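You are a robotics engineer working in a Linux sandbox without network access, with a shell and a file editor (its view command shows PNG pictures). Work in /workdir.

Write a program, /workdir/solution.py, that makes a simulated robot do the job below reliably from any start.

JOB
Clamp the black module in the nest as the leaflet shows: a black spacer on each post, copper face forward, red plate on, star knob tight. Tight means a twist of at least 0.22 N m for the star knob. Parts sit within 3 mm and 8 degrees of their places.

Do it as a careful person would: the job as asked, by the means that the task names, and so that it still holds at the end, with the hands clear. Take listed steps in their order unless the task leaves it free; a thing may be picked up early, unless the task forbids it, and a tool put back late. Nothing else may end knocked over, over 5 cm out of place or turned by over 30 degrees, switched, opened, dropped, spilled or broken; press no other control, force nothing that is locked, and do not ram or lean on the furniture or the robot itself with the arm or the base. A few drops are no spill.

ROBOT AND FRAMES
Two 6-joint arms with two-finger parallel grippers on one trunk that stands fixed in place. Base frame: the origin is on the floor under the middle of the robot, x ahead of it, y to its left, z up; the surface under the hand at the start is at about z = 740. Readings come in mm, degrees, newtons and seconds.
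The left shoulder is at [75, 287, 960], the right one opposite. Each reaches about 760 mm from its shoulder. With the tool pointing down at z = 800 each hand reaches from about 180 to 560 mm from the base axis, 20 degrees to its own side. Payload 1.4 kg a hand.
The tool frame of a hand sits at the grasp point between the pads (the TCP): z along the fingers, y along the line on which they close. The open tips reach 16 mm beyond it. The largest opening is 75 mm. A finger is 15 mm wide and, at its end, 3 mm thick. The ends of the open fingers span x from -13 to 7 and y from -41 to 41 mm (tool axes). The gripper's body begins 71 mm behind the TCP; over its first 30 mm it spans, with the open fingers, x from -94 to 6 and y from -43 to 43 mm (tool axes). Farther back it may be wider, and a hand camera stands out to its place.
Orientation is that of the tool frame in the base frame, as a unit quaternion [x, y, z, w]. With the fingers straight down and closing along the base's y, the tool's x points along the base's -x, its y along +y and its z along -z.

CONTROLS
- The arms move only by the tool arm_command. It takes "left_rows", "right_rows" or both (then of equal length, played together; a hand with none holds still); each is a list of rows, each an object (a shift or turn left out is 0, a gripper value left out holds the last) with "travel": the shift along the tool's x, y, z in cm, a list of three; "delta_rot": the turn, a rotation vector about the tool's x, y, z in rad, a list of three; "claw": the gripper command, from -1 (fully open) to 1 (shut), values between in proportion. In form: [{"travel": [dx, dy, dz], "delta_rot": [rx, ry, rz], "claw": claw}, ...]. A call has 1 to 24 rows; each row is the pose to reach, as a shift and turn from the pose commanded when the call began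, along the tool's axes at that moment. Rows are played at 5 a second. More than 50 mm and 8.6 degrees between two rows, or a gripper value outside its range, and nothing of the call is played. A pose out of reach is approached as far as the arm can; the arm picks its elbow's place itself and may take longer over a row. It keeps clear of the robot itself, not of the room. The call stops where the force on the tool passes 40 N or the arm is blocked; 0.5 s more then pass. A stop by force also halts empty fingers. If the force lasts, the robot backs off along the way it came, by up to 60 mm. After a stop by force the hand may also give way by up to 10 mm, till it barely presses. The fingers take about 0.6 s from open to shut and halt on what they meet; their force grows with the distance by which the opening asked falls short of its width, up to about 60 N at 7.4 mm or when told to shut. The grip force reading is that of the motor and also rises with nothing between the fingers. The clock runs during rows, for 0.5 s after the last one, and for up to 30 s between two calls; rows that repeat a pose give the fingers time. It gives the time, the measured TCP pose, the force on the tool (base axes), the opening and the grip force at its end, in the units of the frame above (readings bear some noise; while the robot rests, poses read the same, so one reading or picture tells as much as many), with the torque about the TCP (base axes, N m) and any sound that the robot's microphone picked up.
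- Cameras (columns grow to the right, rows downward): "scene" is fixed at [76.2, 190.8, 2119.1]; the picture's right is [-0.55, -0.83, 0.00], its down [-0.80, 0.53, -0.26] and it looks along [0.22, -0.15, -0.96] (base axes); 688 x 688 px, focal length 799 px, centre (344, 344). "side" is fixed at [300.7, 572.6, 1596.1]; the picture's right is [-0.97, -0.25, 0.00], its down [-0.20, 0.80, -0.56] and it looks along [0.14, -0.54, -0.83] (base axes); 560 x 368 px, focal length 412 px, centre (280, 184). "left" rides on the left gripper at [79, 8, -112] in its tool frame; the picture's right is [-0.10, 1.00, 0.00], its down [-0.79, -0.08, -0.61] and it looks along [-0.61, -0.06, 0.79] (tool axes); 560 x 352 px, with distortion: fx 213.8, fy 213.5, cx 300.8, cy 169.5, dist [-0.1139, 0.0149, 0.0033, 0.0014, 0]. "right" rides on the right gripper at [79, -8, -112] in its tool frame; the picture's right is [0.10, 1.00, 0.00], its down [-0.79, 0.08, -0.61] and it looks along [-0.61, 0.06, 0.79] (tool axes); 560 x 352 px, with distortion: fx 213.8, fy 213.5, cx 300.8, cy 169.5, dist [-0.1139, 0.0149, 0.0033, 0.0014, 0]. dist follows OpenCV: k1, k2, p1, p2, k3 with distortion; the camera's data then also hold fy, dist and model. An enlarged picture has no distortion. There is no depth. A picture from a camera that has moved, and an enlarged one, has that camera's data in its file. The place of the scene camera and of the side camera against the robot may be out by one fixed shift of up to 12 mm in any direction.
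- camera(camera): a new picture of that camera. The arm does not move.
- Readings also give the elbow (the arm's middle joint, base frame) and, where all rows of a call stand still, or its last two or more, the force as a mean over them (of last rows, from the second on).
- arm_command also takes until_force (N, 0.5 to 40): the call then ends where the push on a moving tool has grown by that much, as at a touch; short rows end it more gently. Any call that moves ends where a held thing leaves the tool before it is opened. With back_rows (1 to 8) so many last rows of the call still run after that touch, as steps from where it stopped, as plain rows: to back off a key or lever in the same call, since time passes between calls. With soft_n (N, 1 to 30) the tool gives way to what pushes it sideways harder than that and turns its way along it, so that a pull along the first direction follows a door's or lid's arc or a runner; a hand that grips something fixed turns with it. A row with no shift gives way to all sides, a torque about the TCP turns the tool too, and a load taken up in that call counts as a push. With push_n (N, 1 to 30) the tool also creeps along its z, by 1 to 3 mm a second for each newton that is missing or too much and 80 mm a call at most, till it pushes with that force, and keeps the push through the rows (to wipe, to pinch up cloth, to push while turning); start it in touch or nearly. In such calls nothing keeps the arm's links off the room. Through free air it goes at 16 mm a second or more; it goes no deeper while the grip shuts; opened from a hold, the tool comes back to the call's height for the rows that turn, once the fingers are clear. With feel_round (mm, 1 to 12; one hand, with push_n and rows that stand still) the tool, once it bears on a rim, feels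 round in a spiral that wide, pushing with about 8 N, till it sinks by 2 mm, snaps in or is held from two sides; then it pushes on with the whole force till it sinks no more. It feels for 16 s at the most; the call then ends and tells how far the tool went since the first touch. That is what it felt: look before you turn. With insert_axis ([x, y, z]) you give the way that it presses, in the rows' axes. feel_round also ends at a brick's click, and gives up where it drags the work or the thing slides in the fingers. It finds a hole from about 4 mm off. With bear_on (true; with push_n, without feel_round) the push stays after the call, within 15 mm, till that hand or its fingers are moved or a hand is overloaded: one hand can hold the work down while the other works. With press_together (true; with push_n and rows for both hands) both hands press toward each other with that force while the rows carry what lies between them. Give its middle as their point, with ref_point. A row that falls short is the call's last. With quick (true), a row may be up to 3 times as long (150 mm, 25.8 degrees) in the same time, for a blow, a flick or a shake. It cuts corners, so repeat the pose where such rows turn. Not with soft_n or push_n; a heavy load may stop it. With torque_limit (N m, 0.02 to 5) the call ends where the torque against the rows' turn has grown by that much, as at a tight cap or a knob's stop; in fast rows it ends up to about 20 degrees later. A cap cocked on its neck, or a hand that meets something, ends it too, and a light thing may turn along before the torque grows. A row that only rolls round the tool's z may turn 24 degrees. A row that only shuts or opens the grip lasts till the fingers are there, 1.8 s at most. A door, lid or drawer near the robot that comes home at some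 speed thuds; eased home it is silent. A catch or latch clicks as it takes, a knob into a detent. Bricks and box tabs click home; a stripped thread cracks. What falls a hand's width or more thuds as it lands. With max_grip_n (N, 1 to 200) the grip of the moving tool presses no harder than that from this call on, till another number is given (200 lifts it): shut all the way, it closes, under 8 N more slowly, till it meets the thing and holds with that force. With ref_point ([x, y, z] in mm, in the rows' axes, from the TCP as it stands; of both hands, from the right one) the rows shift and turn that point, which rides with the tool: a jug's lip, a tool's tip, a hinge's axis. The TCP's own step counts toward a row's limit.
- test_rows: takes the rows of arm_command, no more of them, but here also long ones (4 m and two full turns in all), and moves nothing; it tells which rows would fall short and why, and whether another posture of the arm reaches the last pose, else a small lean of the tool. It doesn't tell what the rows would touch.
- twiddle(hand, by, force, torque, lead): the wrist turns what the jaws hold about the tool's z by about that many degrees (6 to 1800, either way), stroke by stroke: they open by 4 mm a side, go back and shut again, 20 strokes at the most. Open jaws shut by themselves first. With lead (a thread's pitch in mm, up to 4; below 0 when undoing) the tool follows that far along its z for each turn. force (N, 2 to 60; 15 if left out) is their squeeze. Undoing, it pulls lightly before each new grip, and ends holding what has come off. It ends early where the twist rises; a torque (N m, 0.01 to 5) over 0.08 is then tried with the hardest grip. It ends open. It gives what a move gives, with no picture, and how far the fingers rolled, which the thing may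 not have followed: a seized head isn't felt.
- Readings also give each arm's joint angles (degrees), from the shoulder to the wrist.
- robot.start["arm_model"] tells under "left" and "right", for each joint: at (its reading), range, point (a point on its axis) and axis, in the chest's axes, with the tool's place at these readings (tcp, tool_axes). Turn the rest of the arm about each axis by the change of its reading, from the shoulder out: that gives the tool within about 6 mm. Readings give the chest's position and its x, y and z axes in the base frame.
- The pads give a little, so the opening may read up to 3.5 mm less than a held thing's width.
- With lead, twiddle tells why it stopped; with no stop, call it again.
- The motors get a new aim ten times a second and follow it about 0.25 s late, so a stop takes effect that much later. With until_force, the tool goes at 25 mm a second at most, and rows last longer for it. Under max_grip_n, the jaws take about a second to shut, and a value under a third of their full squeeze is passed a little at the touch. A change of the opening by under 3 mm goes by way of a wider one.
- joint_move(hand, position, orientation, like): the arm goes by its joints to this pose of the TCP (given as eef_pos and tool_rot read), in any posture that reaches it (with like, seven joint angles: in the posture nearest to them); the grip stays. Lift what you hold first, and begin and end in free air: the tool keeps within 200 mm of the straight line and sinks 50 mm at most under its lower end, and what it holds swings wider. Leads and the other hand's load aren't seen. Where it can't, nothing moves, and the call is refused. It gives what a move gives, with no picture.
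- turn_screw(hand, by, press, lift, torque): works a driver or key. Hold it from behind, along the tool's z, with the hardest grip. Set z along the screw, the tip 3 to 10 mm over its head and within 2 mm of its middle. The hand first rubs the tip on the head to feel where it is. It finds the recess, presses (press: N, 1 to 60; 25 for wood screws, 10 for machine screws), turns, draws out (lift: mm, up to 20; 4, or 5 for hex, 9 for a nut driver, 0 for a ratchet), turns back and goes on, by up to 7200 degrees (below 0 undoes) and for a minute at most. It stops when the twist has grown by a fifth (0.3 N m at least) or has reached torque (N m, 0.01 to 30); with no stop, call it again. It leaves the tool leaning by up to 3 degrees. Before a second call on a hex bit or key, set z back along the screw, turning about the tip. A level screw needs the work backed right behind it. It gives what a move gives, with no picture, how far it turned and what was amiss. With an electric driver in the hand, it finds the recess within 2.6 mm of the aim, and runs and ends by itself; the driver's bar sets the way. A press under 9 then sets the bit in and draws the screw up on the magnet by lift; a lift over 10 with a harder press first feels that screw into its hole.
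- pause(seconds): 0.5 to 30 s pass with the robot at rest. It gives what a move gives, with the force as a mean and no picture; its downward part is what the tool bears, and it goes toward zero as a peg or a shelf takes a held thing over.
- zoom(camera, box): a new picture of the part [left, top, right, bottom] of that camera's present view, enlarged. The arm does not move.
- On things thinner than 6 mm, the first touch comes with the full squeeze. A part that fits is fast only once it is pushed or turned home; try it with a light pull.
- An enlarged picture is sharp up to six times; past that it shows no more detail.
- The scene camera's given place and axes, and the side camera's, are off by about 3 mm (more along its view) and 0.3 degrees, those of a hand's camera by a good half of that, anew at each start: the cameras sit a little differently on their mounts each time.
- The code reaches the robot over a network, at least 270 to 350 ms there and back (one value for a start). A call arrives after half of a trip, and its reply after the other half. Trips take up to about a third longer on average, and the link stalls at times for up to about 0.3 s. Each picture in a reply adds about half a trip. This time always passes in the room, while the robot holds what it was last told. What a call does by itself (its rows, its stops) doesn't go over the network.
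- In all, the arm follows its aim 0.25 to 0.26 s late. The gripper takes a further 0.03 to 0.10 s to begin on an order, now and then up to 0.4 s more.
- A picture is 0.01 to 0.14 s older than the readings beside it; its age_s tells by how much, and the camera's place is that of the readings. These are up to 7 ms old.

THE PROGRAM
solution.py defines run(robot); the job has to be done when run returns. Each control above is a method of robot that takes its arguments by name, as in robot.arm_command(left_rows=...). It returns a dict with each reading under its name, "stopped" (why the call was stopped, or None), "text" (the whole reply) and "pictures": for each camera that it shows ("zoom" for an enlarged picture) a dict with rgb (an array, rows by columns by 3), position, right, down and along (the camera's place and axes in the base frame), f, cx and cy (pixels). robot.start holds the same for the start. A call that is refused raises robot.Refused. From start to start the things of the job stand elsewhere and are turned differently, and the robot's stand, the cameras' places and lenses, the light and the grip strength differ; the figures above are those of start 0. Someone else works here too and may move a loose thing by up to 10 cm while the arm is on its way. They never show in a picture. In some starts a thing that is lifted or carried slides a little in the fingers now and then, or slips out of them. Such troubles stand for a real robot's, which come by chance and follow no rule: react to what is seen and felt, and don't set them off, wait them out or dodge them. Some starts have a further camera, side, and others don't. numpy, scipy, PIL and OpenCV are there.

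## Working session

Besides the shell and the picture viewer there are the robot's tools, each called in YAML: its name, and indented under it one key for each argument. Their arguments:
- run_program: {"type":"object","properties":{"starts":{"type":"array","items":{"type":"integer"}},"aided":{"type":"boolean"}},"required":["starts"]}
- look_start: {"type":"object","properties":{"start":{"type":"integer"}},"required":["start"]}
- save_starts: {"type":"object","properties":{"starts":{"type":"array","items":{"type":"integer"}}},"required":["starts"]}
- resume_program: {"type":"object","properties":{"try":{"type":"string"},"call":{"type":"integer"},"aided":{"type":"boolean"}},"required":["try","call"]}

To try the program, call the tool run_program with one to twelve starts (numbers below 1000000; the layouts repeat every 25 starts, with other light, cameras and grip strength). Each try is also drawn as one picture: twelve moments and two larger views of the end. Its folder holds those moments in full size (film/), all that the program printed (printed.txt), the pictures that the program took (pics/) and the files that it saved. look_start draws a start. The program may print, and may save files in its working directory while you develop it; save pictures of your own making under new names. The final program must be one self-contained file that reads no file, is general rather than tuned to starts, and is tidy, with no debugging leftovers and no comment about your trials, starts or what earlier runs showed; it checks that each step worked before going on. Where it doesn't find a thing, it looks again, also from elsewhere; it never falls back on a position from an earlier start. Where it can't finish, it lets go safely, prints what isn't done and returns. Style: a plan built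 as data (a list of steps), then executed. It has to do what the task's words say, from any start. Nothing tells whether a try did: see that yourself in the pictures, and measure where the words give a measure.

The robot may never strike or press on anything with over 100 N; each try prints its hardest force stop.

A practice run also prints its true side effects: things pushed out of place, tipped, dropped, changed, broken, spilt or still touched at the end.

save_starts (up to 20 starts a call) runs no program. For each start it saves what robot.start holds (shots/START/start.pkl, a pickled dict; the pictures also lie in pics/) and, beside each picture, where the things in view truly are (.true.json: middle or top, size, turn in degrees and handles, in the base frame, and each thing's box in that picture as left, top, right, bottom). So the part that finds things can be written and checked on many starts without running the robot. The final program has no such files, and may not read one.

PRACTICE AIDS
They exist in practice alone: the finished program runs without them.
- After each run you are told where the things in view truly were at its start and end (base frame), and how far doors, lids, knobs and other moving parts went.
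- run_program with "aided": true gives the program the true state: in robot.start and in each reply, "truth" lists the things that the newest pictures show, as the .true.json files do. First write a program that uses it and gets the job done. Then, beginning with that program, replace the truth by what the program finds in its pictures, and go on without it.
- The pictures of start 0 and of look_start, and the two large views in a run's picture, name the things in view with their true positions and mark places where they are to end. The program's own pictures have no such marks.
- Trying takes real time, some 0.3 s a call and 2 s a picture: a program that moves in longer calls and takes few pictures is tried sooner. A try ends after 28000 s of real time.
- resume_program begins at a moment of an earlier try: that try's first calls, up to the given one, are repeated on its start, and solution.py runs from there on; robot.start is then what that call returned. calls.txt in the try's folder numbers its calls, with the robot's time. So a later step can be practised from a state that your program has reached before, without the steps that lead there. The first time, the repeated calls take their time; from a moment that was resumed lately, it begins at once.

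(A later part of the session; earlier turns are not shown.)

```bash
cd /workdir && cat src/70_skills.py src/80_plan.py
```

```text
# ---------------------------------------------------------------- skills

HOLD_SIGMA = spread((1.5, 0.6, 1.5), (0.4, 0.8, 0.4))
SLID_SIGMA = HOLD_SIGMA * (4, 1.5, 4, 2, 12, 2)
PECKS = [(0, 0), (0, 0), (1.8, 0), (-1.8, 0), (0, 1.8), (0, -1.8)]
TIGHT, GUARD = 0.55, 0.9


class Worker:
    def __init__(self, robot):
        self.robot, self.bench = robot, Bench()
        self.arms = [Arm(robot, name) for name in ("left", "right")]
        self.cameras = [Camera(robot, name) for name in ("scene", "side") if name in robot.start["pictures"]]
        self.busy, self.searches = None, 0

    # ---- moving

    def nearest_arm(self, point):
        """The arm to send to a point; the working one is spared a change for a small gain."""
        return min(self.arms, key=lambda arm: norm(point - arm.chain.base) - 50 * (arm is self.busy))

    def park(self):
        """Draws the working arm back beside its shoulder, out of the other's way and the cameras' view."""
        arm = self.busy
        if arm is not None:
            turn = np.sign(arm.chain.base[1]) * 65 * DEG
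            self.travel(arm, pose(pointing(turn, 0), arm.chain.base + 215 * np.array([np.cos(turn), np.sin(turn), 0])))
        self.busy = None

    def rise(self, arm):
        lowest = apply(arm.T, hand_points(0))[:, 2].min()
        if arm.held is not None:
            lowest = min(lowest, arm.held.kind.heights(arm.T @ arm.grip).min())
        tops = [thing.kind.heights(thing.T).max() for thing in self.bench.things
                if thing.kind in (KNOB, MODULE) and thing is not arm.held]
        clear = max([CARRY_Z] + [top + 12 for top in tops])
        if lowest < clear - 3:
            arm.line(shift(z=clear - lowest) @ arm.T, 18)

    def travel(self, arm, goal, gap=None):
        if self.busy is not arm:
            self.park()
        self.busy = arm
        arm.play(arm.leading(route(self.bench, arm, goal, arm.gap if gap is None else gap)), gap)
        if not arm.command_known:
            with suppress(self.robot.Refused):
                arm.jump(arm.readings(goal))

    # ---- looking

    def in_the_way(self, arm, *but):
        """All that a hand's camera may see besides the given things."""
        scene = [(fingers(arm.gap, UNKNOWN, 1.0), arm.T)] + self.bench.scene(arm.held, *but)
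        if arm.held is not None and arm.held not in but:
            scene.append((arm.held.kind.solids, arm.T @ arm.grip))
        return scene

    def survey_from(self, arm):
        self.bench.survey(arm.look(), arm.look, [(fingers(arm.gap, UNKNOWN, 6.0), arm.T)])

    def survey_room(self, camera):
        self.park()
        self.bench.survey(camera.picture(), camera.picture)

    def overlook(self, arm, target, rank=0):
        """Brings a hand's camera to one of the places from which it looks down on a point."""
        options = viewpoints(self.bench, arm, target)
        if not len(options):
            raise Trouble("no place to look from")
        eyes = (options @ arm.mount)[:, :3, 3] - target
        order = np.argsort(np.hypot(*eyes[:, :2].T) - eyes[:, 2] + 40 * np.abs(arm.roughly(options)[:, 5]))
        self.travel(arm, options[order[rank * len(order) // 3]], 60)

    def survey_near(self, target):
        arm = self.nearest_arm(target)
        self.overlook(arm, target, self.searches % 3)
        self.survey_from(arm)

    @staticmethod
    def look_until(found, looks):
        for look, where in looks:
            if not found():
                try:
                    look(where)
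                except Trouble as trouble:
                    print(f"While searching: {trouble}")

    def search(self):
        """Looks for the parts that are not accounted for, from one place after another."""
        bench = self.bench
        looks = [(self.survey_near, np.r_[bench.fallen[kind][:2], TABLE_Z])
                 for kind in bench.missing() if kind in bench.fallen]
        if not looks and self.busy is not None:
            looks.append((self.survey_from, self.busy))
        looks.append((self.survey_room, self.cameras[0]))
        looks += [(self.survey_near, apply(bench.nest.T, (x, -50, 0))) for x in (-280, -90, 90, 280)]
        self.look_until(lambda: not bench.missing(), looks)
        self.searches += bool(bench.fallen)
        for kind in bench.missing():
            bench.fallen.setdefault(kind, bench.nest.T[:3, 3])

    def calibrate(self, arm):
        """Learns where the arm and its fingers truly are, from views of the nest in unlike postures."""
        nest = self.bench.nest
        options = viewpoints(self.bench, arm, apply(nest.T, (0, 0, 25)))
        postures, tried, views = arm.roughly(options), [], []
        while len(arm.sightings) < 5 and len(tried) < min(9, len(options)):
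            apart = np.linalg.norm(postures[:, None] - postures[tried], axis=2)
            tried.append((apart.min(1) if tried else arm.chain.slack(postures)).argmax())
            self.travel(arm, options[tried[-1]], 60)
            doubt = 20 if len(arm.sightings) > 1 else 45
            view = arm.look(np.r_[nest.cage(doubt / 2), apply(arm.T, [(0, -45, 0), (0, 45, 0)])])
            others = self.in_the_way(arm)[:1]
            guesses = [shift(*view.T[:3, 2] * deeper) @ nest.T @ upright(0, 0, 0, yaw * DEG)
                       for deeper in (-doubt / 2, 0, doubt / 2) for yaw in (-4, 0, 4)]
            found = sweep(view, NEST.solids, guesses, others, int(doubt * view.f / 200))
            fit = Fit([view], NEST.solids, found, spread(20, 4), others, reaches=(16, 10, 6, 3, 3))
            if fit.share > 0.55 and fit.count > 60:
                arm.sightings.append((arm.q.copy(), nest.T @ inv(fit.T) @ view.T))
                arm.calibrate()
            view.T = arm.mount
            views.append(view)
        if len(arm.sightings) < 3:
            raise Trouble(f"the {arm.name} hand's camera does not find the nest")
        if views:
            arm.mount = inv(Fit(views, fingers(arm.gap), np.eye(4), spread(2, 0.001), reaches=(8, 5, 3)).T) @ arm.mount
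            arm.calibrate()

    def sight(self, arm, thing, T, reach):
        """Where the hand's camera sees a loose thing that should lie within reach of pose T.

        A thing that was seen a moment ago and is now hidden behind another keeps its pose.
        """
        view, kind = arm.look(thing.cage(reach + 4, T)), thing.kind
        others, yaws = self.in_the_way(arm, thing), (-6, 0, 6)
        if reach > 8:
            whole = view.inside(view.project(apply(T, kind.corners))).all()
            fit, agrees = self.bench.locate(view, kind, T, yaws, reach, others, trust=1.15 if whole else 2)
        elif len(Outline(view, kind.solids, T, others).points) < 24:
            return T
        else:
            tilt = 3 if tilt_of(T @ inv(kind.rest(T))) > DEG else 0.5
            fit = Fit([view], kind.solids, T, spread(2, (tilt, tilt, 1 if kind.shows_yaw(T) else 0.01)), others,
                      (20, 10, 5, 3, 3), kind.footing(T))
            if fit.share < 0.8:
                fit = max(fit, self.bench.match(view, kind, T, yaws, reach, others), key=lambda fit: fit.merit)
            agrees = 1.0 if fit.share > 0.8 else agreement(view, kind.solids, fit.T, others)
        note("sight", [(round(fit.share, 2), fit.count, round(agrees, 2))])
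        if fit.share < 0.55 or fit.count < 12 or agrees < (0.78 if reach > 8 else 0.6):
            self.bench.lose(thing, T)
            raise Trouble(f"the {kind.name} is not where it was seen")
        return kind.levelled(fit.T)

    def sight_nest(self, arm, T, doubt, view=None):
        """Refines the nest's pose as the hand's camera sees it, by its own edges and the parts on its posts."""
        nest = self.bench.nest
        view = view or arm.look(nest.cage(0, T))
        on_posts = [thing for thing in self.bench.things if thing.fixed and thing.kind in (SPACER, PLATE)]
        solids = NEST.solids + [solid.moved(inv(nest.T) @ thing.T) for thing in on_posts for solid in thing.kind.solids]
        others = [(part, T @ inv(nest.T) @ at) for part, at in self.bench.scene(arm.held, nest, *on_posts)]
        others += self.in_the_way(arm, *[thing for thing in self.bench.things if thing is not arm.held])
        fit = Fit([view], solids, T, spread(doubt, 0.4), others, (8, 5, 3, 2) if doubt < 2 else (14, 8, 5, 3, 2))
        return fit.T if fit.share > 0.5 else T

    def sight_held(self, arm):
        """Measures how the part sits in the fingers, in which it may have slid or swung."""
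        thing, guess = arm.held, arm.T @ arm.grip
        view, solids, others = arm.look(thing.cage(6, guess)), thing.kind.solids, self.in_the_way(arm, thing)
        fit = Fit([view], solids, guess, HOLD_SIGMA, others, (22, 12, 6, 3, 3), arm.T)
        if fit.share < 0.95:
            slides = [arm.T @ nudge([0, 0, out, 0, swing * DEG, 0]) @ arm.grip
                      for out in (0, 6) for swing in range(-24, 25, 6)]
            found = sweep(view, solids, slides, others, int(view.f / 16))
            wide = Fit([view], solids, guess, SLID_SIGMA, others, (16, 10, 6, 3, 3), arm.T, found)
            if wide.share > fit.share + 0.05 and wide.count > 0.8 * fit.count:
                fit = wide
        if fit.share < 0.4:
            raise Trouble(f"the {thing.kind.name} does not sit well in the fingers")
        arm.grip = inv(arm.T) @ fit.T

    def confirm(self, arm, thing):
        """Checks that a part stands at its place in the nest, from a second and third side if need be."""
        nest, kind = self.bench.nest, thing.kind
        for rank in range(3):
            if rank:
                self.overlook(arm, thing.T[:3, 3], rank - 1)
            view = arm.look(np.r_[nest.cage(0), thing.cage(0)])
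            moved = self.sight_nest(arm, nest.T, 3, view) @ inv(nest.T)
            others = self.in_the_way(arm)[:1] + [(solids, moved @ T) for solids, T in self.bench.scene(thing)]
            place = moved @ thing.T
            fits = [Fit([view], kind.solids, place @ upright(0, 0, 0, yaw * DEG), spread(1.5, (1, 1, 3)), others)
                    for yaw in (range(0, 60, 10) if kind is KNOB else [0])]
            fit = max(fits, key=lambda fit: fit.count * fit.share)
            off = fit.T[:3, 3] - place[:3, 3]
            note("confirm", off, fit.share, fit.count, agreement(view, kind.solids, fit.T, others))
            if fit.share > 0.55 and norm(off) < 2.5 and agreement(view, kind.solids, fit.T, others) > 0.75:
                return
        raise Trouble(f"the {kind.name} is not seen at its place")

    def keep(self, arm, thing):
        """Counts a part as in its place only if it is seen there."""
        try:
            self.confirm(arm, thing)
        except Trouble:
            self.bench.lose(thing, thing.T)
            raise

    # ---- handling

    def pick(self, transfer):
        """Grips a part and lifts it; False if it turned out to lie otherwise, so that the grip must be chosen anew."""
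        arm, thing, grip = transfer.arm, transfer.thing, transfer.grip
        kind, width = thing.kind, transfer.width
        self.travel(arm, shift(z=CARRY_Z - TABLE_Z) @ thing.T @ grip, min(width + OPENING + 20, 75))
        seen = self.sight(arm, thing, thing.T, 30)
        change, thing.T = between(thing.T, kind.settled(seen)), kind.settled(seen)
        if norm(change[:3]) > 8 or norm(change[3:]) > 12 * DEG:
            return False
        rest, gap = kind.rest(seen), roomiest_gap(self.bench, thing, thing.T @ grip, width)
        hover = shift(*rest[2, :3] * (kind.heights(rest).max() + 6 - apply(rest @ grip, FINGER)[:, 2].min())) @ grip
        arm.line(seen @ hover, gap=gap)
        seen = self.sight(arm, thing, seen, 8)
        if abs(between(arm.T, seen @ hover)[1]) > (gap - width) / 2 - 3.5:
            arm.reach(seen @ hover, 1.5)
        arm.line(seen @ shift(*rest[2, :3] * 2) @ grip, 8)
        arm.reach(seen @ grip, 1.0)
        seen = self.sight(arm, thing, seen, 5)
        arm.reach(seen @ grip, 2.5)
        off = between(arm.T, seen @ grip)
        if norm(off[:3]) > 7:
            raise Trouble(f"the fingers do not get round the {kind.name}")
        arm.play([arm.command] * 5, [(gap + width) / 2, width, 0, 0, 0])
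        note("shut", off / [1, 1, 1, DEG, DEG, DEG], arm.gap)
        if abs(arm.gap - width + 1) > 4.5:
            raise Trouble(f"the fingers closed to {arm.gap:.0f} mm on the {kind.name}")
        arm.held = thing
        arm.grip = arm.first_grip = nudge(off * (1, 0, 1, 0, 1, 0)) @ inv(grip)
        self.rise(arm)
        return True

    def let_go(self, arm):
        arm.held = None
        arm.open(min(arm.gap + OPENING + 1.5, 75))
        self.rise(arm)

    def set_down(self, arm, goal):
        """Lowers the held part at a free pose until the table holds it back, and lets go."""
        tool = goal @ inv(arm.first_grip)
        self.travel(arm, shift(z=CARRY_Z - TABLE_Z) @ tool)
        arm.line(shift(z=14) @ tool)
        for depth in range(2, 20, 5):
            arm.line(shift(z=-depth) @ tool, 4)
            note("setting", depth, arm.T[2, 3] - tool[2, 3], arm.force)
            if arm.T[2, 3] - tool[2, 3] > 3 - depth:
                break
        arm.held.T = arm.held.kind.settled(goal)
        self.let_go(arm)

    def fetch(self, kind, goal):
        """Takes a loose part into a hand that can bring it to its goal."""
        for _ in range(10):
            if not self.bench.loose(kind):
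                raise Trouble(f"no {kind.name} is to be seen")
            transfer = choose(self.bench, self.arms, self.bench.loose(kind), goal)
            if not np.isfinite(transfer.cost):
                self.bench.lose(transfer.thing, transfer.thing.T)
                raise Trouble(f"no grip brings the {kind.name} to its place")
            arm, tool = transfer.arm, transfer.thing.T @ transfer.grip
            note("transfer", kind.name, arm.name, transfer.final, round(np.arccos(-tool[2, 2]) / DEG), transfer.cost, transfer.thing.T[:3, 3], transfer.thing.T[2, :3] * 10)
            try:
                picked = self.pick(transfer)
            except Trouble:
                arm.failed_at += [arm.roughly(tool)] * (arm.held is None)
                raise
            if picked and transfer.final:
                return transfer
            if picked:
                self.set_down(arm, transfer.goal)
        raise Trouble(f"the {kind.name} cannot be brought within reach")

    def insert(self, arm, place, entry):
        """Lowers the held part onto its place in the nest, which it first meets at the entry height above it."""
        nest, drift = self.bench.nest.T, np.zeros(2)

        def error():
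            return (inv(nest) @ arm.T @ arm.grip - place)[:3, 3]

        def tool(x, y, height):
            return nest @ shift(x, y, height) @ place @ inv(arm.grip)

        def sink(aim, height):
            """Lowers the part without turning the hand; tells whether it got there."""
            arm.line(shift(*nest[:3, :3] @ (np.r_[aim, height] - error())) @ arm.T, 3.5)
            note("down", error(), arm.force)
            return error()[2] < max(height + 3.5, 3)

        def shaken_down(height):
            arm.wiggle(1.0)
            note("wiggled", error(), arm.force)
            return error()[2] < max(height + 3.5, 3)

        self.travel(arm, tool(0, 0, max(CARRY_Z - (nest @ place)[2, 3], entry + 14)))
        for offset in np.array(PECKS):
            self.sight_held(arm)
            slid = between(arm.first_grip, arm.grip)
            if norm(slid[:3]) > 9 or norm(slid[3:]) > 8 * DEG:
                raise Trouble(f"the {arm.held.kind.name} has slid in the fingers")
            nest, aim = self.sight_nest(arm, nest, 4), offset - drift
            arm.reach(tool(*aim, entry + 6), 1.5)
            nest = self.sight_nest(arm, nest, 1.5)
            note("above", error(), aim)
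            arm.trim(arm.grip[:3, 3], tool(*aim, entry + 6))
            note("trimmed", error() - (*aim, 0))
            height, going = entry - 7, sink(aim, entry - 7)
            if not going:
                drift = np.clip(drift + 0.5 * (error()[:2] - offset), -2, 2)
            while (going or shaken_down(height)) and height > -3:
                height = max(error()[2] - 11, -3)
                going = sink(offset, height)
            self.sight_held(arm)
            note("seen", error(), arm.force)
            if error()[2] < 3.5 and norm(error()[:2]) < 4.5:
                return
            arm.line(shift(z=entry + 14 - error()[2]) @ arm.T, 8)
        raise Trouble(f"the {arm.held.kind.name} does not go down onto its place")

    def recover(self):
        """Brings the working hand up empty, with what it held set down where it came from."""
        arm = self.busy
        if arm is None:
            return
        if arm.held is not None and arm.gap < EMPTY:
            self.bench.lose(arm.held, arm.T @ arm.grip)
            arm.held = None
        if arm.held is not None:
            arm.failed_at.append(arm.roughly(arm.held.T @ inv(arm.first_grip)))
            self.rise(arm)
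            self.set_down(arm, arm.held.T)
        elif arm.shut and arm.gap > EMPTY:
            self.let_go(arm)
        else:
            self.rise(arm)
            arm.open(60)

    # ---- the steps of the job

    def prepare(self):
        """Parks both arms, finds the nest and the parts, and calibrates the arms."""
        for arm in self.arms:
            self.busy = arm
            self.park()
        looks = [(self.survey_room, camera) for camera in self.cameras]
        looks += [(self.survey_near, np.array([400, y, TABLE_Z])) for y in (0, 150, -150)]
        self.look_until(lambda: self.bench.nest is not None, looks)
        if self.bench.nest is None:
            self.searches += 1
            raise Trouble("the nest is not to be seen")
        for arm in self.arms:
            self.calibrate(arm)

    def put(self, kind, place, met_at, early=0.0):
        """Brings a part to its place in the nest, which it meets at one height; it may slide the last early mm."""
        bench = self.bench
        goal = bench.nest.T @ shift(*place)
        if kind in bench.missing() and kind in bench.fallen and norm((bench.fallen[kind] - goal[:3, 3])[:2]) < 40:
            bench.things.append(Thing(kind, goal, fixed=True))
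            with suppress(Trouble):
                return self.keep(self.nearest_arm(goal[:3, 3]), bench.things[-1])
        if bench.missing():
            self.search()
        transfer = self.fetch(kind, shift(z=early) @ goal)
        arm, thing = transfer.arm, transfer.thing
        self.insert(arm, inv(bench.nest.T) @ transfer.goal, met_at - place[2] - early)
        thing.T, thing.fixed = shift(z=-early) @ transfer.goal, True
        self.let_go(arm)
        self.keep(arm, thing)

    def tighten(self):
        """Runs the knob down its stud, stroke by stroke, until the twist has risen to TIGHT."""
        knob = next(thing for thing in self.bench.things if thing.kind is KNOB)
        seat = self.bench.nest.T @ shift(*STUD, PLATE_TOP)
        options = {arm: stroke_costs(self.bench, arm, knob, seat) for arm in self.arms}
        arm = min(options, key=lambda arm: options[arm].min())
        grip = GRIPS[KNOB].T[np.unravel_index(options[arm].argmin(), options[arm].shape)]
        height, gap = knob.T[2, 3] - seat[2, 3], 2 * KNOB.radius + OPENING

        def tool(turn, lift=0.0):
            return seat @ upright(0, 0, height + lift, -turn) @ grip

        def turned():
            return -yaw_of(inv(seat) @ arm.T @ inv(grip))

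        def twist():
            return (arm.moment + np.cross(arm.T[:3, 3] - seat[:3, 3], arm.force) / 1000)[2]

        def arc(first, last, lift=0.0):
            return [tool(turn, lift) for turn in np.linspace(first, last, 2 + int(abs(last - first) / (6.8 * DEG)))[1:]]

        self.travel(arm, tool(0, 30), gap)
        seat = self.sight_nest(arm, self.bench.nest.T, 3) @ shift(*STUD, PLATE_TOP)
        arm.line(tool(0, 2), 6)
        arm.reach(tool(0), 1.5)
        arm.play([arm.command] * 3, [30, 0, 0])
        felt = 0.0
        for stroke in range(70):
            if abs(arm.gap - 37) > 6:
                raise Trouble(f"the fingers closed to {arm.gap:.0f} mm on the knob")
            marks = np.linspace(0, STROKE, 2 if height > 0 and felt < 0.3 else 4)
            for first, last in zip(marks, marks[1:]):
                try:
                    arm.follow(arc(first, last, -4 if stroke % 12 < 2 else 0), torque_limit=GUARD)
                except Trouble:
                    arm.follow([tool(turned() + 3 * DEG)] * 2)
                    break
                note("twist", stroke, last / DEG, turned() / DEG, float(twist()), arm.gap, (inv(seat) @ arm.T @ inv(grip))[:3, 3] - (0, 0, height))
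                if twist() > TIGHT:
                    break
            felt = twist()
            height = max(height - PITCH * turned() / (2 * np.pi), 0)
            knob.T = seat @ shift(z=height)
            if felt > TIGHT:
                break
            back = arm.leading([arm.readings(T) for T in arc(turned(), 0)])
            arm.play([arm.q] * 4 + back + back[-1:] * 3, [None, gap, gap, gap] + [gap] * len(back) + [30, 0, 0])
        else:
            raise Trouble("the knob does not become tight")
        self.let_go(arm)
        knob.T = self.bench.nest.T @ shift(*STUD, PLATE_TOP)
        self.confirm(arm, knob)

    def finish(self):
        """Checks the plate once more and takes the hands clear."""
        self.confirm(self.busy or self.arms[0], next(thing for thing in self.bench.things if thing.kind is PLATE))
        self.park()


# ---------------------------------------------------------------- the plan

Step = namedtuple("Step", "text skill arguments")
ATTEMPTS = 6


def build_plan():
    return [Step("find the nest and calibrate the arms", Worker.prepare, ()),
            *[Step(f"put a spacer on post {n}", Worker.put, (SPACER, (*post, DECK), POST_TOP))
              for n, post in enumerate(POSTS, 1)],
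            Step("put the module in its pocket, copper face forward", Worker.put, (MODULE, POCKET, DECK, 8)),
            Step("put the red plate on", Worker.put, (PLATE, (0, 0, DECK + SPACER.height), STUD_TOP)),
            Step("set the star knob on the stud", Worker.put, (KNOB, (*STUD, PLATE_TOP + THREAD_LENGTH), STUD_TOP)),
            Step("tighten the star knob", Worker.tighten, ()),
            Step("check the plate and take the hands clear", Worker.finish, ())]


def succeeds(robot, what, action, *arguments):
    try:
        action(*arguments)
    except (Trouble, robot.Refused, np.linalg.LinAlgError) as trouble:
        print(f"Trouble ({what}): {trouble}")
        note("TROUBLE", what, trouble)
        return False
    return True


def run(robot):
    worker, plan = Worker(robot), build_plan()
    for done, step in enumerate(plan):
        for _ in range(ATTEMPTS):
            note_step(worker, done)
            if succeeds(robot, step.text, step.skill, worker, *step.arguments):
                break
            for _ in range(3):
                if succeeds(robot, "free the hand", worker.recover):
                    break
        else:
            succeeds(robot, "take the hands clear", worker.park)
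            print("Not done: " + "; ".join(step.text for step in plan[done:]))
            return
    print("The module is clamped and the knob is tight.")
```

```bash
cd /workdir && cat src/40_arm.py src/50_bench.py
```

```text
# ---------------------------------------------------------------- cameras and arms

JOINTS, AXES = [0, 1, 3, 4, 5, 6], [2, 1, 1, 1, 0, 2]
FRICTION = np.array([0.19, 0.75, 0.42, 0.32, 0.31, 0.27]) * DEG
STIFFNESS = np.array([80.0, 80.0, 80.0, 11.0, 11.0, 11.0])
FLEX = np.array([0, 0.05, 0.2, 0.3, 0.6, 0]) * DEG
DOWN = np.diag([-1.0, 1.0, -1.0])
EMPTY = 3.0


def pointing(yaw, tilt):
    """Tool axes with the fingers down, leaning away from the hand's camera by tilt."""
    return rot([0, 0, yaw]) @ rot([0, -tilt, 0]) @ DOWN


def eased(count):
    """Fractions of a way that begin and end gently."""
    return (1 - np.cos(np.linspace(0, np.pi, count + 1)[1:])) / 2


class Camera:
    def __init__(self, robot, name):
        self.robot, self.name = robot, name
        picture = robot.start["pictures"][name]
        self.whole = View(picture)
        self.k1, self.k2 = np.asarray(picture.get("dist", (0, 0)))[:2]

    def picture(self, points=None, T=None):
        """A view enlarged to hold the points, for a camera at pose T; with no points, all of it."""
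        size = self.whole.size
        middle, half = size / 2, size / 2
        if points is not None:
            local = apply(inv(self.whole.T if T is None else T), points)
            flat = np.clip(local[:, :2] / np.maximum(local[:, 2:], 10), -1.5, 1.5)
            square = (flat ** 2).sum(1, keepdims=True)
            pixels = self.whole.centre + self.whole.f * flat * (1 + self.k1 * square + self.k2 * square ** 2)
            half = size / 2 * np.clip((np.ptp(pixels, axis=0) / size).max(), 1 / 6, 1)
            middle = np.clip((pixels.min(0) + pixels.max(0)) / 2, half, size - half)
        corners = np.r_[middle - half, middle + half].round().astype(int).tolist()
        return View(self.robot.zoom(camera=self.name, box=corners)["pictures"]["zoom"])


class Chain:
    """Closed-form kinematics of an arm, from the robot's description of it."""

    def __init__(self, model, chest):
        point, axis = np.array(model["point"])[JOINTS] + chest, np.array(model["axis"])[JOINTS]
        tool = pose(Rotation.from_matrix(np.transpose(model["tool_axes"])).as_matrix(), np.add(model["tcp"], chest))
        wrist = point[4] + axis[4] * ((point[5] - point[4]) @ axis[4])
        self.base = np.r_[point[0, :2], point[1, 2]]
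        self.offset = norm(np.cross(point[1] - self.base, axis[1]))
        self.links = np.linalg.norm(np.cross(np.diff(np.r_[point[1:4], [wrist]], axis=0), axis[1]), axis=1)
        self.links[2] = norm(np.cross(point[3] - wrist, axis[4]))
        self.wrist = apply(inv(tool), wrist)
        now = self.joints(tool)
        sense = np.sign([frame[:3, k] @ way for frame, k, way in zip(self.frames(now), AXES, axis)])
        room = (np.array(model["range"]) - np.array(model["at"])[:, None])[JOINTS] * DEG
        self.range = np.sort(now[:, None] + sense[:, None] * room, axis=1)

    def joints(self, T):
        """Joint angles for tool poses (any leading shape); a straight elbow where out of reach."""
        x, z = T[..., :3, 0], T[..., :3, 2]
        wrist = T[..., :3, :3] @ self.wrist + T[..., :3, 3] - self.base
        turn = np.arctan2(wrist[..., 1], wrist[..., 0])
        side = np.stack([-np.sin(turn), np.cos(turn), 0 * turn], -1)
        hand = np.arctan2(z[..., 0] * np.cos(turn) + z[..., 1] * np.sin(turn), z[..., 2]) % (2 * np.pi)
        upper, fore, last = self.links
        out = np.hypot(wrist[..., 0], wrist[..., 1]) - self.offset - last * np.sin(hand)
        up = wrist[..., 2] - last * np.cos(hand)
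        span = out ** 2 + up ** 2
        elbow = np.arccos(np.clip((span - upper ** 2 - fore ** 2) / (2 * upper * fore), -1, 1))
        shoulder = np.arctan2(out, up) - np.arctan2(fore * np.sin(elbow), upper + fore * np.cos(elbow))
        pivot = np.cross(side, z)
        roll = np.arctan2((np.cross(pivot, x) * z).sum(-1), (pivot * x).sum(-1))
        swing = -np.arcsin(np.clip((z * side).sum(-1), -1, 1))
        return np.stack([turn, shoulder, elbow, hand - shoulder - elbow, swing, roll], -1)

    def frames(self, q):
        """The frame after each joint; the last one is the tool's."""
        steps = [self.base, (self.offset, 0, 0)] + [(0, 0, length) for length in self.links] + [(0, 0, 0)]
        frames = [np.eye(4)]
        for step, axis, angle in zip(steps, np.eye(3)[AXES], q):
            frames.append(frames[-1] @ pose(rot(axis * angle), step))
        return frames[1:] + [frames[-1] @ shift(*-self.wrist)]

    def tool(self, q):
        return self.frames(q)[-1]

    def load(self, q):
        """The torque of the arm's weight about each joint, in N m."""
        frames = self.frames(q)
        weights = [(2, 12.0, frames[2][:3, 3]), (3, 8.0, frames[3][:3, 3]), (4, 6.0, frames[4][:3, 3]),
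                   (5, 7.0, apply(frames[6], (-40, 0, -95)))]
        torque = np.zeros(6)
        for joint, axis in ((1, 1), (2, 1), (3, 1), (4, 0)):
            lever = sum(weight * (at - frames[joint][:3, 3]) for beyond, weight, at in weights if beyond > joint)
            torque[joint] = (lever[0] * frames[joint][1, axis] - lever[1] * frames[joint][0, axis]) / 1000
        return torque

    def slack(self, q):
        """Degrees to the nearest limit of any joint or to a straight elbow."""
        limits = np.minimum(q - self.range[:, 0], self.range[:, 1] - q).min(-1)
        return np.minimum(limits, 0.75 * (q[..., 2] - 6 * DEG)) / DEG


class Arm:
    """One arm, steered by where its tool truly is rather than by where it is read."""

    def __init__(self, robot, name):
        self.robot, self.name = robot, name
        self.chain = Chain(robot.start["arm_model"][name], np.array(robot.start["chest position"]))
        self.camera = Camera(robot, name)
        self.errors = np.r_[np.zeros(9), FLEX]
        self.sightings, self.failed_at = [], []
        self.held, self.grip, self.first_grip, self.shut = None, np.eye(4), np.eye(4), False
        self.read(robot.start)
        self.forget_command()
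        self.given_mount = inv(self.chain.tool(self.q)) @ self.camera.whole.T
        self.mount = self.given_mount

    def read(self, reply):
        rotation = Rotation.from_quat(reply[self.name + "_tool_rot"]).as_matrix()
        self.q = self.chain.joints(pose(rotation, reply[self.name + "_eef_pos"]))
        self.gap = float(reply[self.name + "_finger_gap"])
        self.force, self.moment = np.array(reply[self.name + "_wrist_force"]), np.array(reply[self.name + "_moment"])

    def forget_command(self):
        """Takes the readings for the command, which is only roughly right until the next jump."""
        self.command, self.asked, self.command_known = self.q.copy(), self.chain.tool(self.q), False

    def truly(self, q, errors=None):
        """The tool's true pose at these readings; errors are a shift, joint offsets and flex."""
        errors = self.errors if errors is None else errors
        return shift(*errors[:3]) @ self.chain.tool(q + errors[3:9] + errors[9:] * self.chain.load(q))

    @property
    def T(self):
        return self.truly(self.q)

    def roughly(self, T):
        """Readings for many true poses, with the flex of a middling posture."""
        return self.chain.joints(shift(*-self.errors[:3]) @ T) - self.errors[3:9] - self.errors[9:] * (0, 9, 4, 0, 0, 0)

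    def readings(self, T):
        q = self.roughly(T)
        return q + self.errors[9:] * ((0, 9, 4, 0, 0, 0) - self.chain.load(q))

    def calibrate(self):
        """Fits the arm's errors to its sightings: readings, each with the camera's true pose."""
        usual, sigma = np.r_[np.zeros(9), FLEX], np.r_[10, 10, 10, np.full(6, 2 * DEG), FLEX * 0.6 + 1e-6]

        def misses(scaled):
            errors = usual + scaled * sigma
            off = [between(self.truly(q, errors), T @ inv(self.mount)) / spread(1, 0.3) for q, T in self.sightings]
            return np.concatenate(off + [scaled])

        self.errors = usual + sigma * least_squares(misses, (self.errors - usual) / sigma, loss="soft_l1", f_scale=2).x

    def look(self, points=None):
        view = self.camera.picture(points, self.T @ self.mount)
        self.q = self.chain.joints(view.given @ inv(self.given_mount))
        view.T = self.T @ self.mount
        return view

    def bearing(self, command):
        """The tool pose to ask for, so that the held part's weight draws the soft joints to this command."""
        if self.held is not None:
            frames = self.chain.frames(command)
            middle, weight = (frames[-1] @ self.grip)[:3, 3], (0, 0, -self.held.kind.weight)
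            torque = [np.cross(middle - F[:3, 3], weight) @ F[:3, axis] / 1000 for F, axis in zip(frames, AXES)]
            command = command - torque / STIFFNESS
        return self.chain.tool(command)

    def play(self, commands, gaps=None, **options):
        """Runs through these joint commands and openings."""
        gaps = [None] * len(commands) if gaps is None else np.broadcast_to(gaps, len(commands))
        steps, last = [], self.command
        for command, gap in zip(commands, gaps):
            way = between(self.chain.tool(last), self.chain.tool(command))
            count = 1 + int(max(norm(way[:3]) / 36, norm(way[3:]) / (7.4 * DEG)))
            steps += [(last + (command - last) * (i + 1) / count, gap) for i in range(count)]
            last = command
        for first in range(0, len(steps), 24):
            rows = []
            for command, gap in steps[first:first + 24]:
                way = between(self.asked, self.bearing(command))
                rows.append({"travel": (way[:3] / 10).tolist(), "delta_rot": way[3:].tolist()})
                if gap is not None:
                    rows[-1]["claw"], self.shut = float(np.clip(1 - gap / 37.5, -1, 1)), gap == 0
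            reply = self.robot.arm_command(**{self.name + "_rows": rows}, **options)
            self.read(reply)
            self.command, self.asked = command, self.bearing(command)
            if reply["stopped"]:
                self.forget_command()
                raise Trouble(f"the {self.name} arm {reply['stopped']}")
            if "out of reach" in reply["text"]:
                short = norm(between(self.chain.tool(self.q), self.asked)[:3])
                note("SHORT", short)
                self.forget_command()
                if short > 20:
                    raise Trouble(f"the {self.name} arm falls short of its aim")
            if self.held is not None and self.gap < EMPTY:
                raise Trouble(f"the {self.held.kind.name} has slipped out")

    def jump(self, q):
        """Goes by the joints to these readings, which also settles what is commanded."""
        T = self.chain.tool(q)
        self.read(self.robot.joint_move(hand=self.name, position=T[:3, 3].tolist(),
                                        orientation=Rotation.from_matrix(T[:3, :3]).as_quat().tolist()))
        self.command, self.asked, self.command_known = q, T, True

    def leading(self, path):
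        """Commands that run ahead of a path of readings by the joints' friction."""
        lead, at, commands = self.command - self.q, self.q, []
        short = np.abs(np.subtract(path, at)).max(0) < 2 * DEG
        proven = np.clip(lead, -2.5 * FRICTION, 2.5 * FRICTION) * short
        for q in path:
            moves, way = np.abs(q - at) > 0.06 * DEG, np.sign(q - at)
            lead = np.where(moves, way * np.where(proven * way > 0.8 * FRICTION, proven * way, FRICTION), lead)
            at = np.where(moves, q, at)
            commands.append(at + lead)
        return commands

    def follow(self, poses, gaps=None, **options):
        self.play(self.leading([self.readings(T) for T in poses]), gaps, **options)

    def line(self, goal, step=15.0, gap=None):
        """Moves the tool straight to a true pose, at about step mm a row."""
        start = self.T
        way = between(start, goal)
        count = 1 + int(max(norm(way[:3]) / step, norm(way[3:]) / (5 * DEG)) + 0.7)
        self.follow([start @ nudge(way * part) for part in eased(count)], gap)

    def reach(self, goal, tolerance, step=8.0):
        for _ in range(2):
            if norm(self.T[:3, 3] - goal[:3, 3]) > tolerance:
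                self.line(goal, step)

    def trim(self, point, goal):
        """Brings a point of the tool over its goal with the wrist alone, shaking off its friction."""
        def misses(q):
            T = self.truly(q)
            return np.r_[(apply(T, point) - apply(goal, point))[:2], rotvec(T[:3, :3] @ goal[:3, :3].T)[2] / DEG]

        command, shake = self.q.copy(), np.r_[0, 0, 0, 1.8 * FRICTION[3:]]
        for _ in range(3):
            now = misses(self.q)
            if norm(now) < 0.7:
                return
            slopes = np.transpose([(misses(self.q + 1e-4 * np.eye(6)[i]) - now) / 1e-4 for i in (3, 4, 5)])
            command = command - np.r_[0, 0, 0, np.linalg.solve(slopes, now)]
            self.play([command + shake * size for size in (1, -0.9, 0.8, -0.7, 0.6, -0.5, 0.4, -0.3, 0)])

    def wiggle(self, size):
        """Circles with the wrist about what is commanded, in a spiral of up to size degrees."""
        phase = np.arange(1, 21) * np.pi / 3.5
        swing = np.c_[np.zeros((20, 3)), np.cos(phase), np.sin(phase), 1.5 * np.sin(phase * 0.6)]
        self.play(list(self.command + swing * np.linspace(0.5, 1, 20)[:, None] * size * DEG) + [self.command])

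    def open(self, gap):
        """Opens the fingers after taking all push off them."""
        self.play([self.q] * 4, [None, (self.gap + gap) / 2, gap, gap])


# ---------------------------------------------------------------- what stands where

ASKEW = np.c_[np.r_[[(0, 0)], circle(0, 0, 13, 6), circle(0, 0, 28, 12)], np.zeros(19)]


class Thing:
    def __init__(self, kind, T, fixed=False):
        self.kind, self.T, self.fixed = kind, T, fixed

    def cage(self, margin, T=None):
        """Points that enclose it with a margin."""
        low, high = self.kind.corners.min(0) - margin, self.kind.corners.max(0) + margin
        return apply(self.T if T is None else T, list(itertools.product(*zip(low, high))))


def on_table(T):
    return upright(T[0, 3], T[1, 3], TABLE_Z, yaw_of(T))


def lengthwise(points):
    """A pose on the table in the middle of these points, with x along them and to the right."""
    along = np.linalg.eigh(np.cov(points[:, :2].T))[1][:, 1]
    return upright(*points.mean(0)[:2], TABLE_Z, np.arctan2(along[1], along[0]) % np.pi - np.pi)


def along_sight(view, kind, T, rise):
    """A pose that looks much the same in the view but lies higher by rise."""
    ray = apply(T, kind.middle) - view.T[:3, 3]
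    return shift(*ray * rise / ray[2]) @ T


def greenness(rgb):
    return (rgb[..., 1] - (rgb[..., 0] + rgb[..., 2]) / 2) / (rgb[..., 1] + 40)


def right_way_round(view, T, others):
    """A plate's pose or its half turn, whichever has the stud's hole where the picture shows no red."""
    def openness(turned):
        pixels = view.project(apply(turned, [(x, y, 3) for x, y in circle(*STUD, 1.5, 8)]))
        shown = view.inside(pixels) & (view.cast(pixels, others)[1] > apply(inv(view.T) @ turned, (0, 0, 0))[2] - 20)
        return ((greenness(view.sample(pixels[None])[0]) + 0.25).clip(-0.25, 0.25) * shown).sum()
    return max((T, T @ upright(0, 0, 0, np.pi)), key=openness)


class Chart:
    """A view laid flat on the table, which shows where the table is bare."""
    CELL = 2.0

    def __init__(self, view, hidden_by=()):
        self.view = view
        x, y = np.meshgrid(np.arange(180, 880, self.CELL), np.arange(-640, 640, self.CELL), indexing="ij")
        self.points = np.stack([x, y, np.full_like(x, TABLE_Z + 10)], -1)
        self.pixels = view.project(self.points)
        self.seen = view.inside(self.pixels, 2)
        self.seen[self.seen] = np.isinf(view.cast(self.pixels[self.seen], hidden_by)[1])
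        self.rgb = cv2.GaussianBlur(view.sample(self.pixels), (0, 0), 0.7)
        green = greenness(self.rgb)
        surely = self.seen & (green > 0.07) & (self.rgb[..., 1] > self.rgb[..., 2] * 1.08)
        if surely.sum() < 2000:
            raise Trouble("the green table is not in view")
        self.bare = (self.seen & (green > 0.5 * np.median(green[surely])) & (self.rgb[..., 1] > self.rgb[..., 2])
                     & (self.rgb[..., 1] > 0.45 * np.median(self.rgb[surely, 1])))
        light = self.rgb.max(-1)
        self.dark = light < 0.4 * np.median(self.rgb[surely, 1])
        self.reddish = self.rgb[..., 0] > 1.3 * self.rgb[..., 1] + 5
        patches = label(binary_opening(self.bare, iterations=3))[0]
        table = patches == np.bincount(patches[patches > 0]).argmax()
        outline = cv2.convexHull(cv2.findNonZero(table.astype(np.uint8)))
        self.top = cv2.fillConvexPoly(np.zeros(x.shape, np.uint8), outline, 1) > 0

    def colours(self, scene):
        """The colour that a scene should give each cell."""
        colours = np.full(self.top.shape, GREEN)
        colours[self.top] = self.view.cast(self.pixels[self.top], scene)[0]
        return colours

    def blobs(self, mask, least):
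        """The patches of a mask with at least this area, largest first."""
        patches = label(binary_opening(mask & self.top & self.seen, iterations=2))[0]
        areas = np.bincount(patches.ravel())[1:] * self.CELL ** 2
        return [patches == i + 1 for i in np.argsort(-areas) if areas[i] >= least]


class Bench:
    """The things found so far and the room that they leave."""

    def __init__(self):
        self.things, self.nest, self.leaflet = [], None, None
        self.spots, self.fallen = np.zeros((0, 3)), {}

    def lose(self, thing, T):
        """Gives up a part that was last at pose T, and may have fallen anyhow."""
        self.things.remove(thing)
        self.fallen[thing.kind] = apply(T, thing.kind.middle)

    def may_lie_askew(self, kind):
        return kind in self.fallen and kind in (MODULE, PLATE)

    def loose(self, kind):
        return [thing for thing in self.things if thing.kind is kind and not thing.fixed]

    def missing(self):
        return [kind for kind, count in NEEDED.items() if sum(thing.kind is kind for thing in self.things) < count]

    def scene(self, *but):
        return [(thing.kind.solids, thing.T) for thing in self.things if thing not in but]

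    def room(self, points, *but):
        """The least distance (up to 40 mm) of each set of points from the things."""
        flat = np.ascontiguousarray(np.reshape(points, (-1, 3)).T)
        out = np.full(flat.shape[1], 40.0)
        for thing in self.things + [Thing(TRUNK, np.eye(4))]:
            if thing not in but:
                corners = apply(thing.T, thing.kind.corners)
                low, high = corners.min(0)[:, None] - 40, corners.max(0)[:, None] + 40
                near = np.flatnonzero(((flat > low) & (flat < high)).all(0))
                for solid in thing.kind.bulk if len(near) else ():
                    planes = solid.planes @ inv(thing.T)
                    out[near] = np.minimum(out[near], (planes[:, :3] @ flat[:, near] + planes[:, 3:]).max(0))
        return out.reshape(points.shape[:-1]).min(-1)

    def bears(self, kind, T):
        """Whether a part could lie still at this pose: flat on the table, or else on another thing."""
        lowest = kind.heights(T).min() - TABLE_Z
        if tilt_of(T @ inv(kind.rest(T))) < 5 * DEG and abs(lowest) < 12:
            return self.room(apply(T, [kind.middle]), *self.loose(kind)) > 3
        points = apply(T, filled(kind.bulk, 8))
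        now, lower = self.room(np.array([points, points - (0, 0, 12)]), *self.loose(kind))
        return lowest > -10 and now > -8 and lower < min(now, 4)

    def match(self, view, kind, guess, yaws, reach, others, askew=False):
        """The best fit of a kind that lies within reach (mm) of a guess, turned by one of the yaws (degrees)."""
        pixels = int(reach * view.f / max(apply(inv(view.T), guess[:3, 3])[2], 50)) + 2
        coarse = [(0, 0, yaw) for yaw in (yaws if kind.shows_yaw(guess) else [0])]
        fine = ASKEW if askew else coarse if kind is SPACER else [(0, 0, yaw) for yaw in (-3, -1.5, 0, 1.5, 3)]
        found = guess
        for turns, far in ((coarse, pixels), (fine, 8 + pixels // (2 if askew else 16))):
            found = sweep(view, kind.solids, [kind.turned(found, turn) for turn in turns], others, far)
            found = along_sight(view, kind, found, apply(guess, kind.middle)[2] - apply(found, kind.middle)[2])
        if askew:
            return Fit([view], kind.solids, found, spread(10, 10), others, (16, 12, 8, 5, 3, 3))
        sigma = spread((8, 8, 2.5), (0.5, 0.5, 6 if kind.shows_yaw(guess) else 0.01))
        return Fit([view], kind.solids, found, sigma, others, axes=kind.footing(found))

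    def locate(self, view, kind, guess, yaws, reach, others, trust=1.0):
        """The best match of a part, either way round, and how well the picture's colours agree with it.

        The way round that was guessed is kept unless the other matches more than trust times as well.
        """
        def scored(fit, weight):
            agrees = agreement(view, kind.solids, fit.T, others)
            return weight * fit.merit * agrees ** 4, fit, agrees

        ways = [(guess, trust)]
        if kind is MODULE or kind is KNOB and tilt_of(guess) > 1:
            ways.append((kind.turned(guess, (0, 0, 180)), 1.0))
        matches = [scored(self.match(view, kind, T, yaws, reach, others), weight) for T, weight in ways]
        if self.may_lie_askew(kind) and not any(fit.share > 0.9 and fit.count > 40 for _, fit, _ in matches):
            for (T, weight), lowest in itertools.product(ways, TABLE_Z + np.arange(0, STUD_TOP, 12)):
                T = kind.footing(T) @ kind.rest(T)
                T = along_sight(view, kind, T, lowest - kind.heights(T).min())
                if self.room(apply(T, filled(kind.bulk, 12)), *self.loose(kind)) < reach / 2:
                    fit = self.match(view, kind, T, yaws, reach, others, askew=True)
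                    matches += [scored(fit, 0.8 * weight)] * int(self.bears(kind, fit.T))
        _, fit, agrees = max(matches, key=lambda match: match[0])
        if kind is PLATE:
            fit = Fit([view], kind.solids, right_way_round(view, fit.T, others), spread(3, (0.5, 0.5, 2)), others)
        return fit, agrees

    def find_nest(self, chart, closer, hidden_by):
        """Finds the nest by its dark pocket, and the leaflet behind it."""
        blobs = [blob for blob in chart.blobs(chart.dark, 1500) if blob.sum() * chart.CELL ** 2 < 5000]
        for blob in sorted(blobs, key=lambda blob: chart.bare[binary_dilation(blob, iterations=4)].mean()):
            guess = lengthwise(chart.points[blob]) @ shift(y=18)
            view = closer(Thing(NEST, guess).cage(30))
            fit = self.match(view, NEST, guess, range(-6, 7, 4), 25, hidden_by)
            if fit.share < 0.7:
                fit = Fit([view], NEST.solids, fit.T, spread(20, 4), hidden_by, (16, 10, 6, 3, 3))
            if fit.share > 0.6 and fit.count > 60:
                self.nest = Thing(NEST, on_table(fit.T), fixed=True)
                self.things.append(self.nest)
                fits = [self.match(chart.view, LEAFLET, self.nest.T @ shift(x, 85), range(-15, 16, 5), 45, self.scene())
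                        for x in range(-160, 161, 80)]
                self.leaflet = Thing(LEAFLET, on_table(max(fits, key=lambda fit: fit.count).T), fixed=True)
                self.things.append(self.leaflet)
                return

    def identify(self, view, points, red):
        """The part that best explains these points of a chart, or None."""
        guess, others = lengthwise(points), self.scene()
        extent = np.linalg.norm(points - points.mean(0), axis=1).max()
        found = []
        for kind in [PLATE] if red else [SPACER, KNOB, MODULE]:
            fallen = kind in self.fallen and kind in self.missing()
            if kind.radius > 1.6 * extent + 4 and not (red or fallen) or self.fallen and kind not in self.missing():
                continue
            yaws = range(0, 60, 10) if kind is KNOB else range(-18, 19, 6)
            reach = np.clip(extent - kind.radius, 0, 60) + 16
            if fallen:
                yaws, reach = range(-90, 90, 9), reach + kind.radius / 2
            for rest in kind.rests if fallen else kind.rests[:1]:
                fit, agrees = self.locate(view, kind, guess @ rest, yaws, reach, others)
                T = kind.settled(fit.T)
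                if fit.share > (0.65 if fallen else 0.5) and fit.count >= 12 and agrees > 0.8 and self.bears(kind, T):
                    found.append((fit.merit * agrees ** 4, Thing(kind, T)))
        return max(found, key=lambda item: item[0])[1] if found else None

    def survey(self, view, closer, hidden_by=()):
        """Adds the things that a view shows on the table; closer gives an enlarged view of some points."""
        chart = Chart(view, hidden_by)
        if self.nest is None:
            self.find_nest(chart, closer, hidden_by)
        if self.nest is None:
            return
        if not len(self.spots):
            self.spots = chart.points[::12, ::12][binary_erosion(chart.top, iterations=30)[::12, ::12]]
        for thing in [thing for thing in self.things if not thing.fixed]:
            shown = (chart.colours([(thing.kind.solids, thing.T)]) != GREEN) & chart.seen
            if shown.any() and chart.bare[shown].mean() > 0.5:
                self.things.remove(thing)
        across, behind, _ = np.moveaxis(apply(inv(self.leaflet.T), chart.points), -1, 0)
        done = behind > np.where(np.abs(across) < 213, 60, 200)
        for _ in range(14):
            expected = chart.colours(self.scene())
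            known = binary_dilation(expected != GREEN, iterations=3)
            if any(map(self.may_lie_askew, self.missing())):
                known &= ~(chart.reddish & (expected <= BLACK) | chart.dark & (expected <= GREY))
            blobs = [blob for blob in chart.blobs(~chart.bare & ~known & ~done, 110)
                     if (chart.bare | known)[binary_dilation(blob, iterations=4) & ~blob].mean() > 0.5]
            if not blobs or self.fallen and not self.missing():
                return
            falls = [self.fallen[kind] for kind in self.missing() if kind in self.fallen]
            blob = min(blobs, key=lambda blob: norm(chart.points[blob].mean(0) - falls[0]) if falls else 0)
            points, red = chart.points[blob], np.median(greenness(chart.rgb[blob])) < -0.35
            margin = 50 if falls else 25
            enlarged = closer(np.r_[points + (margin, margin, 30), points - (margin, margin, 10)])
            thing = self.identify(enlarged, points, red)
            if thing is not None:
                self.things.append(thing)
            else:
                done |= blob
```

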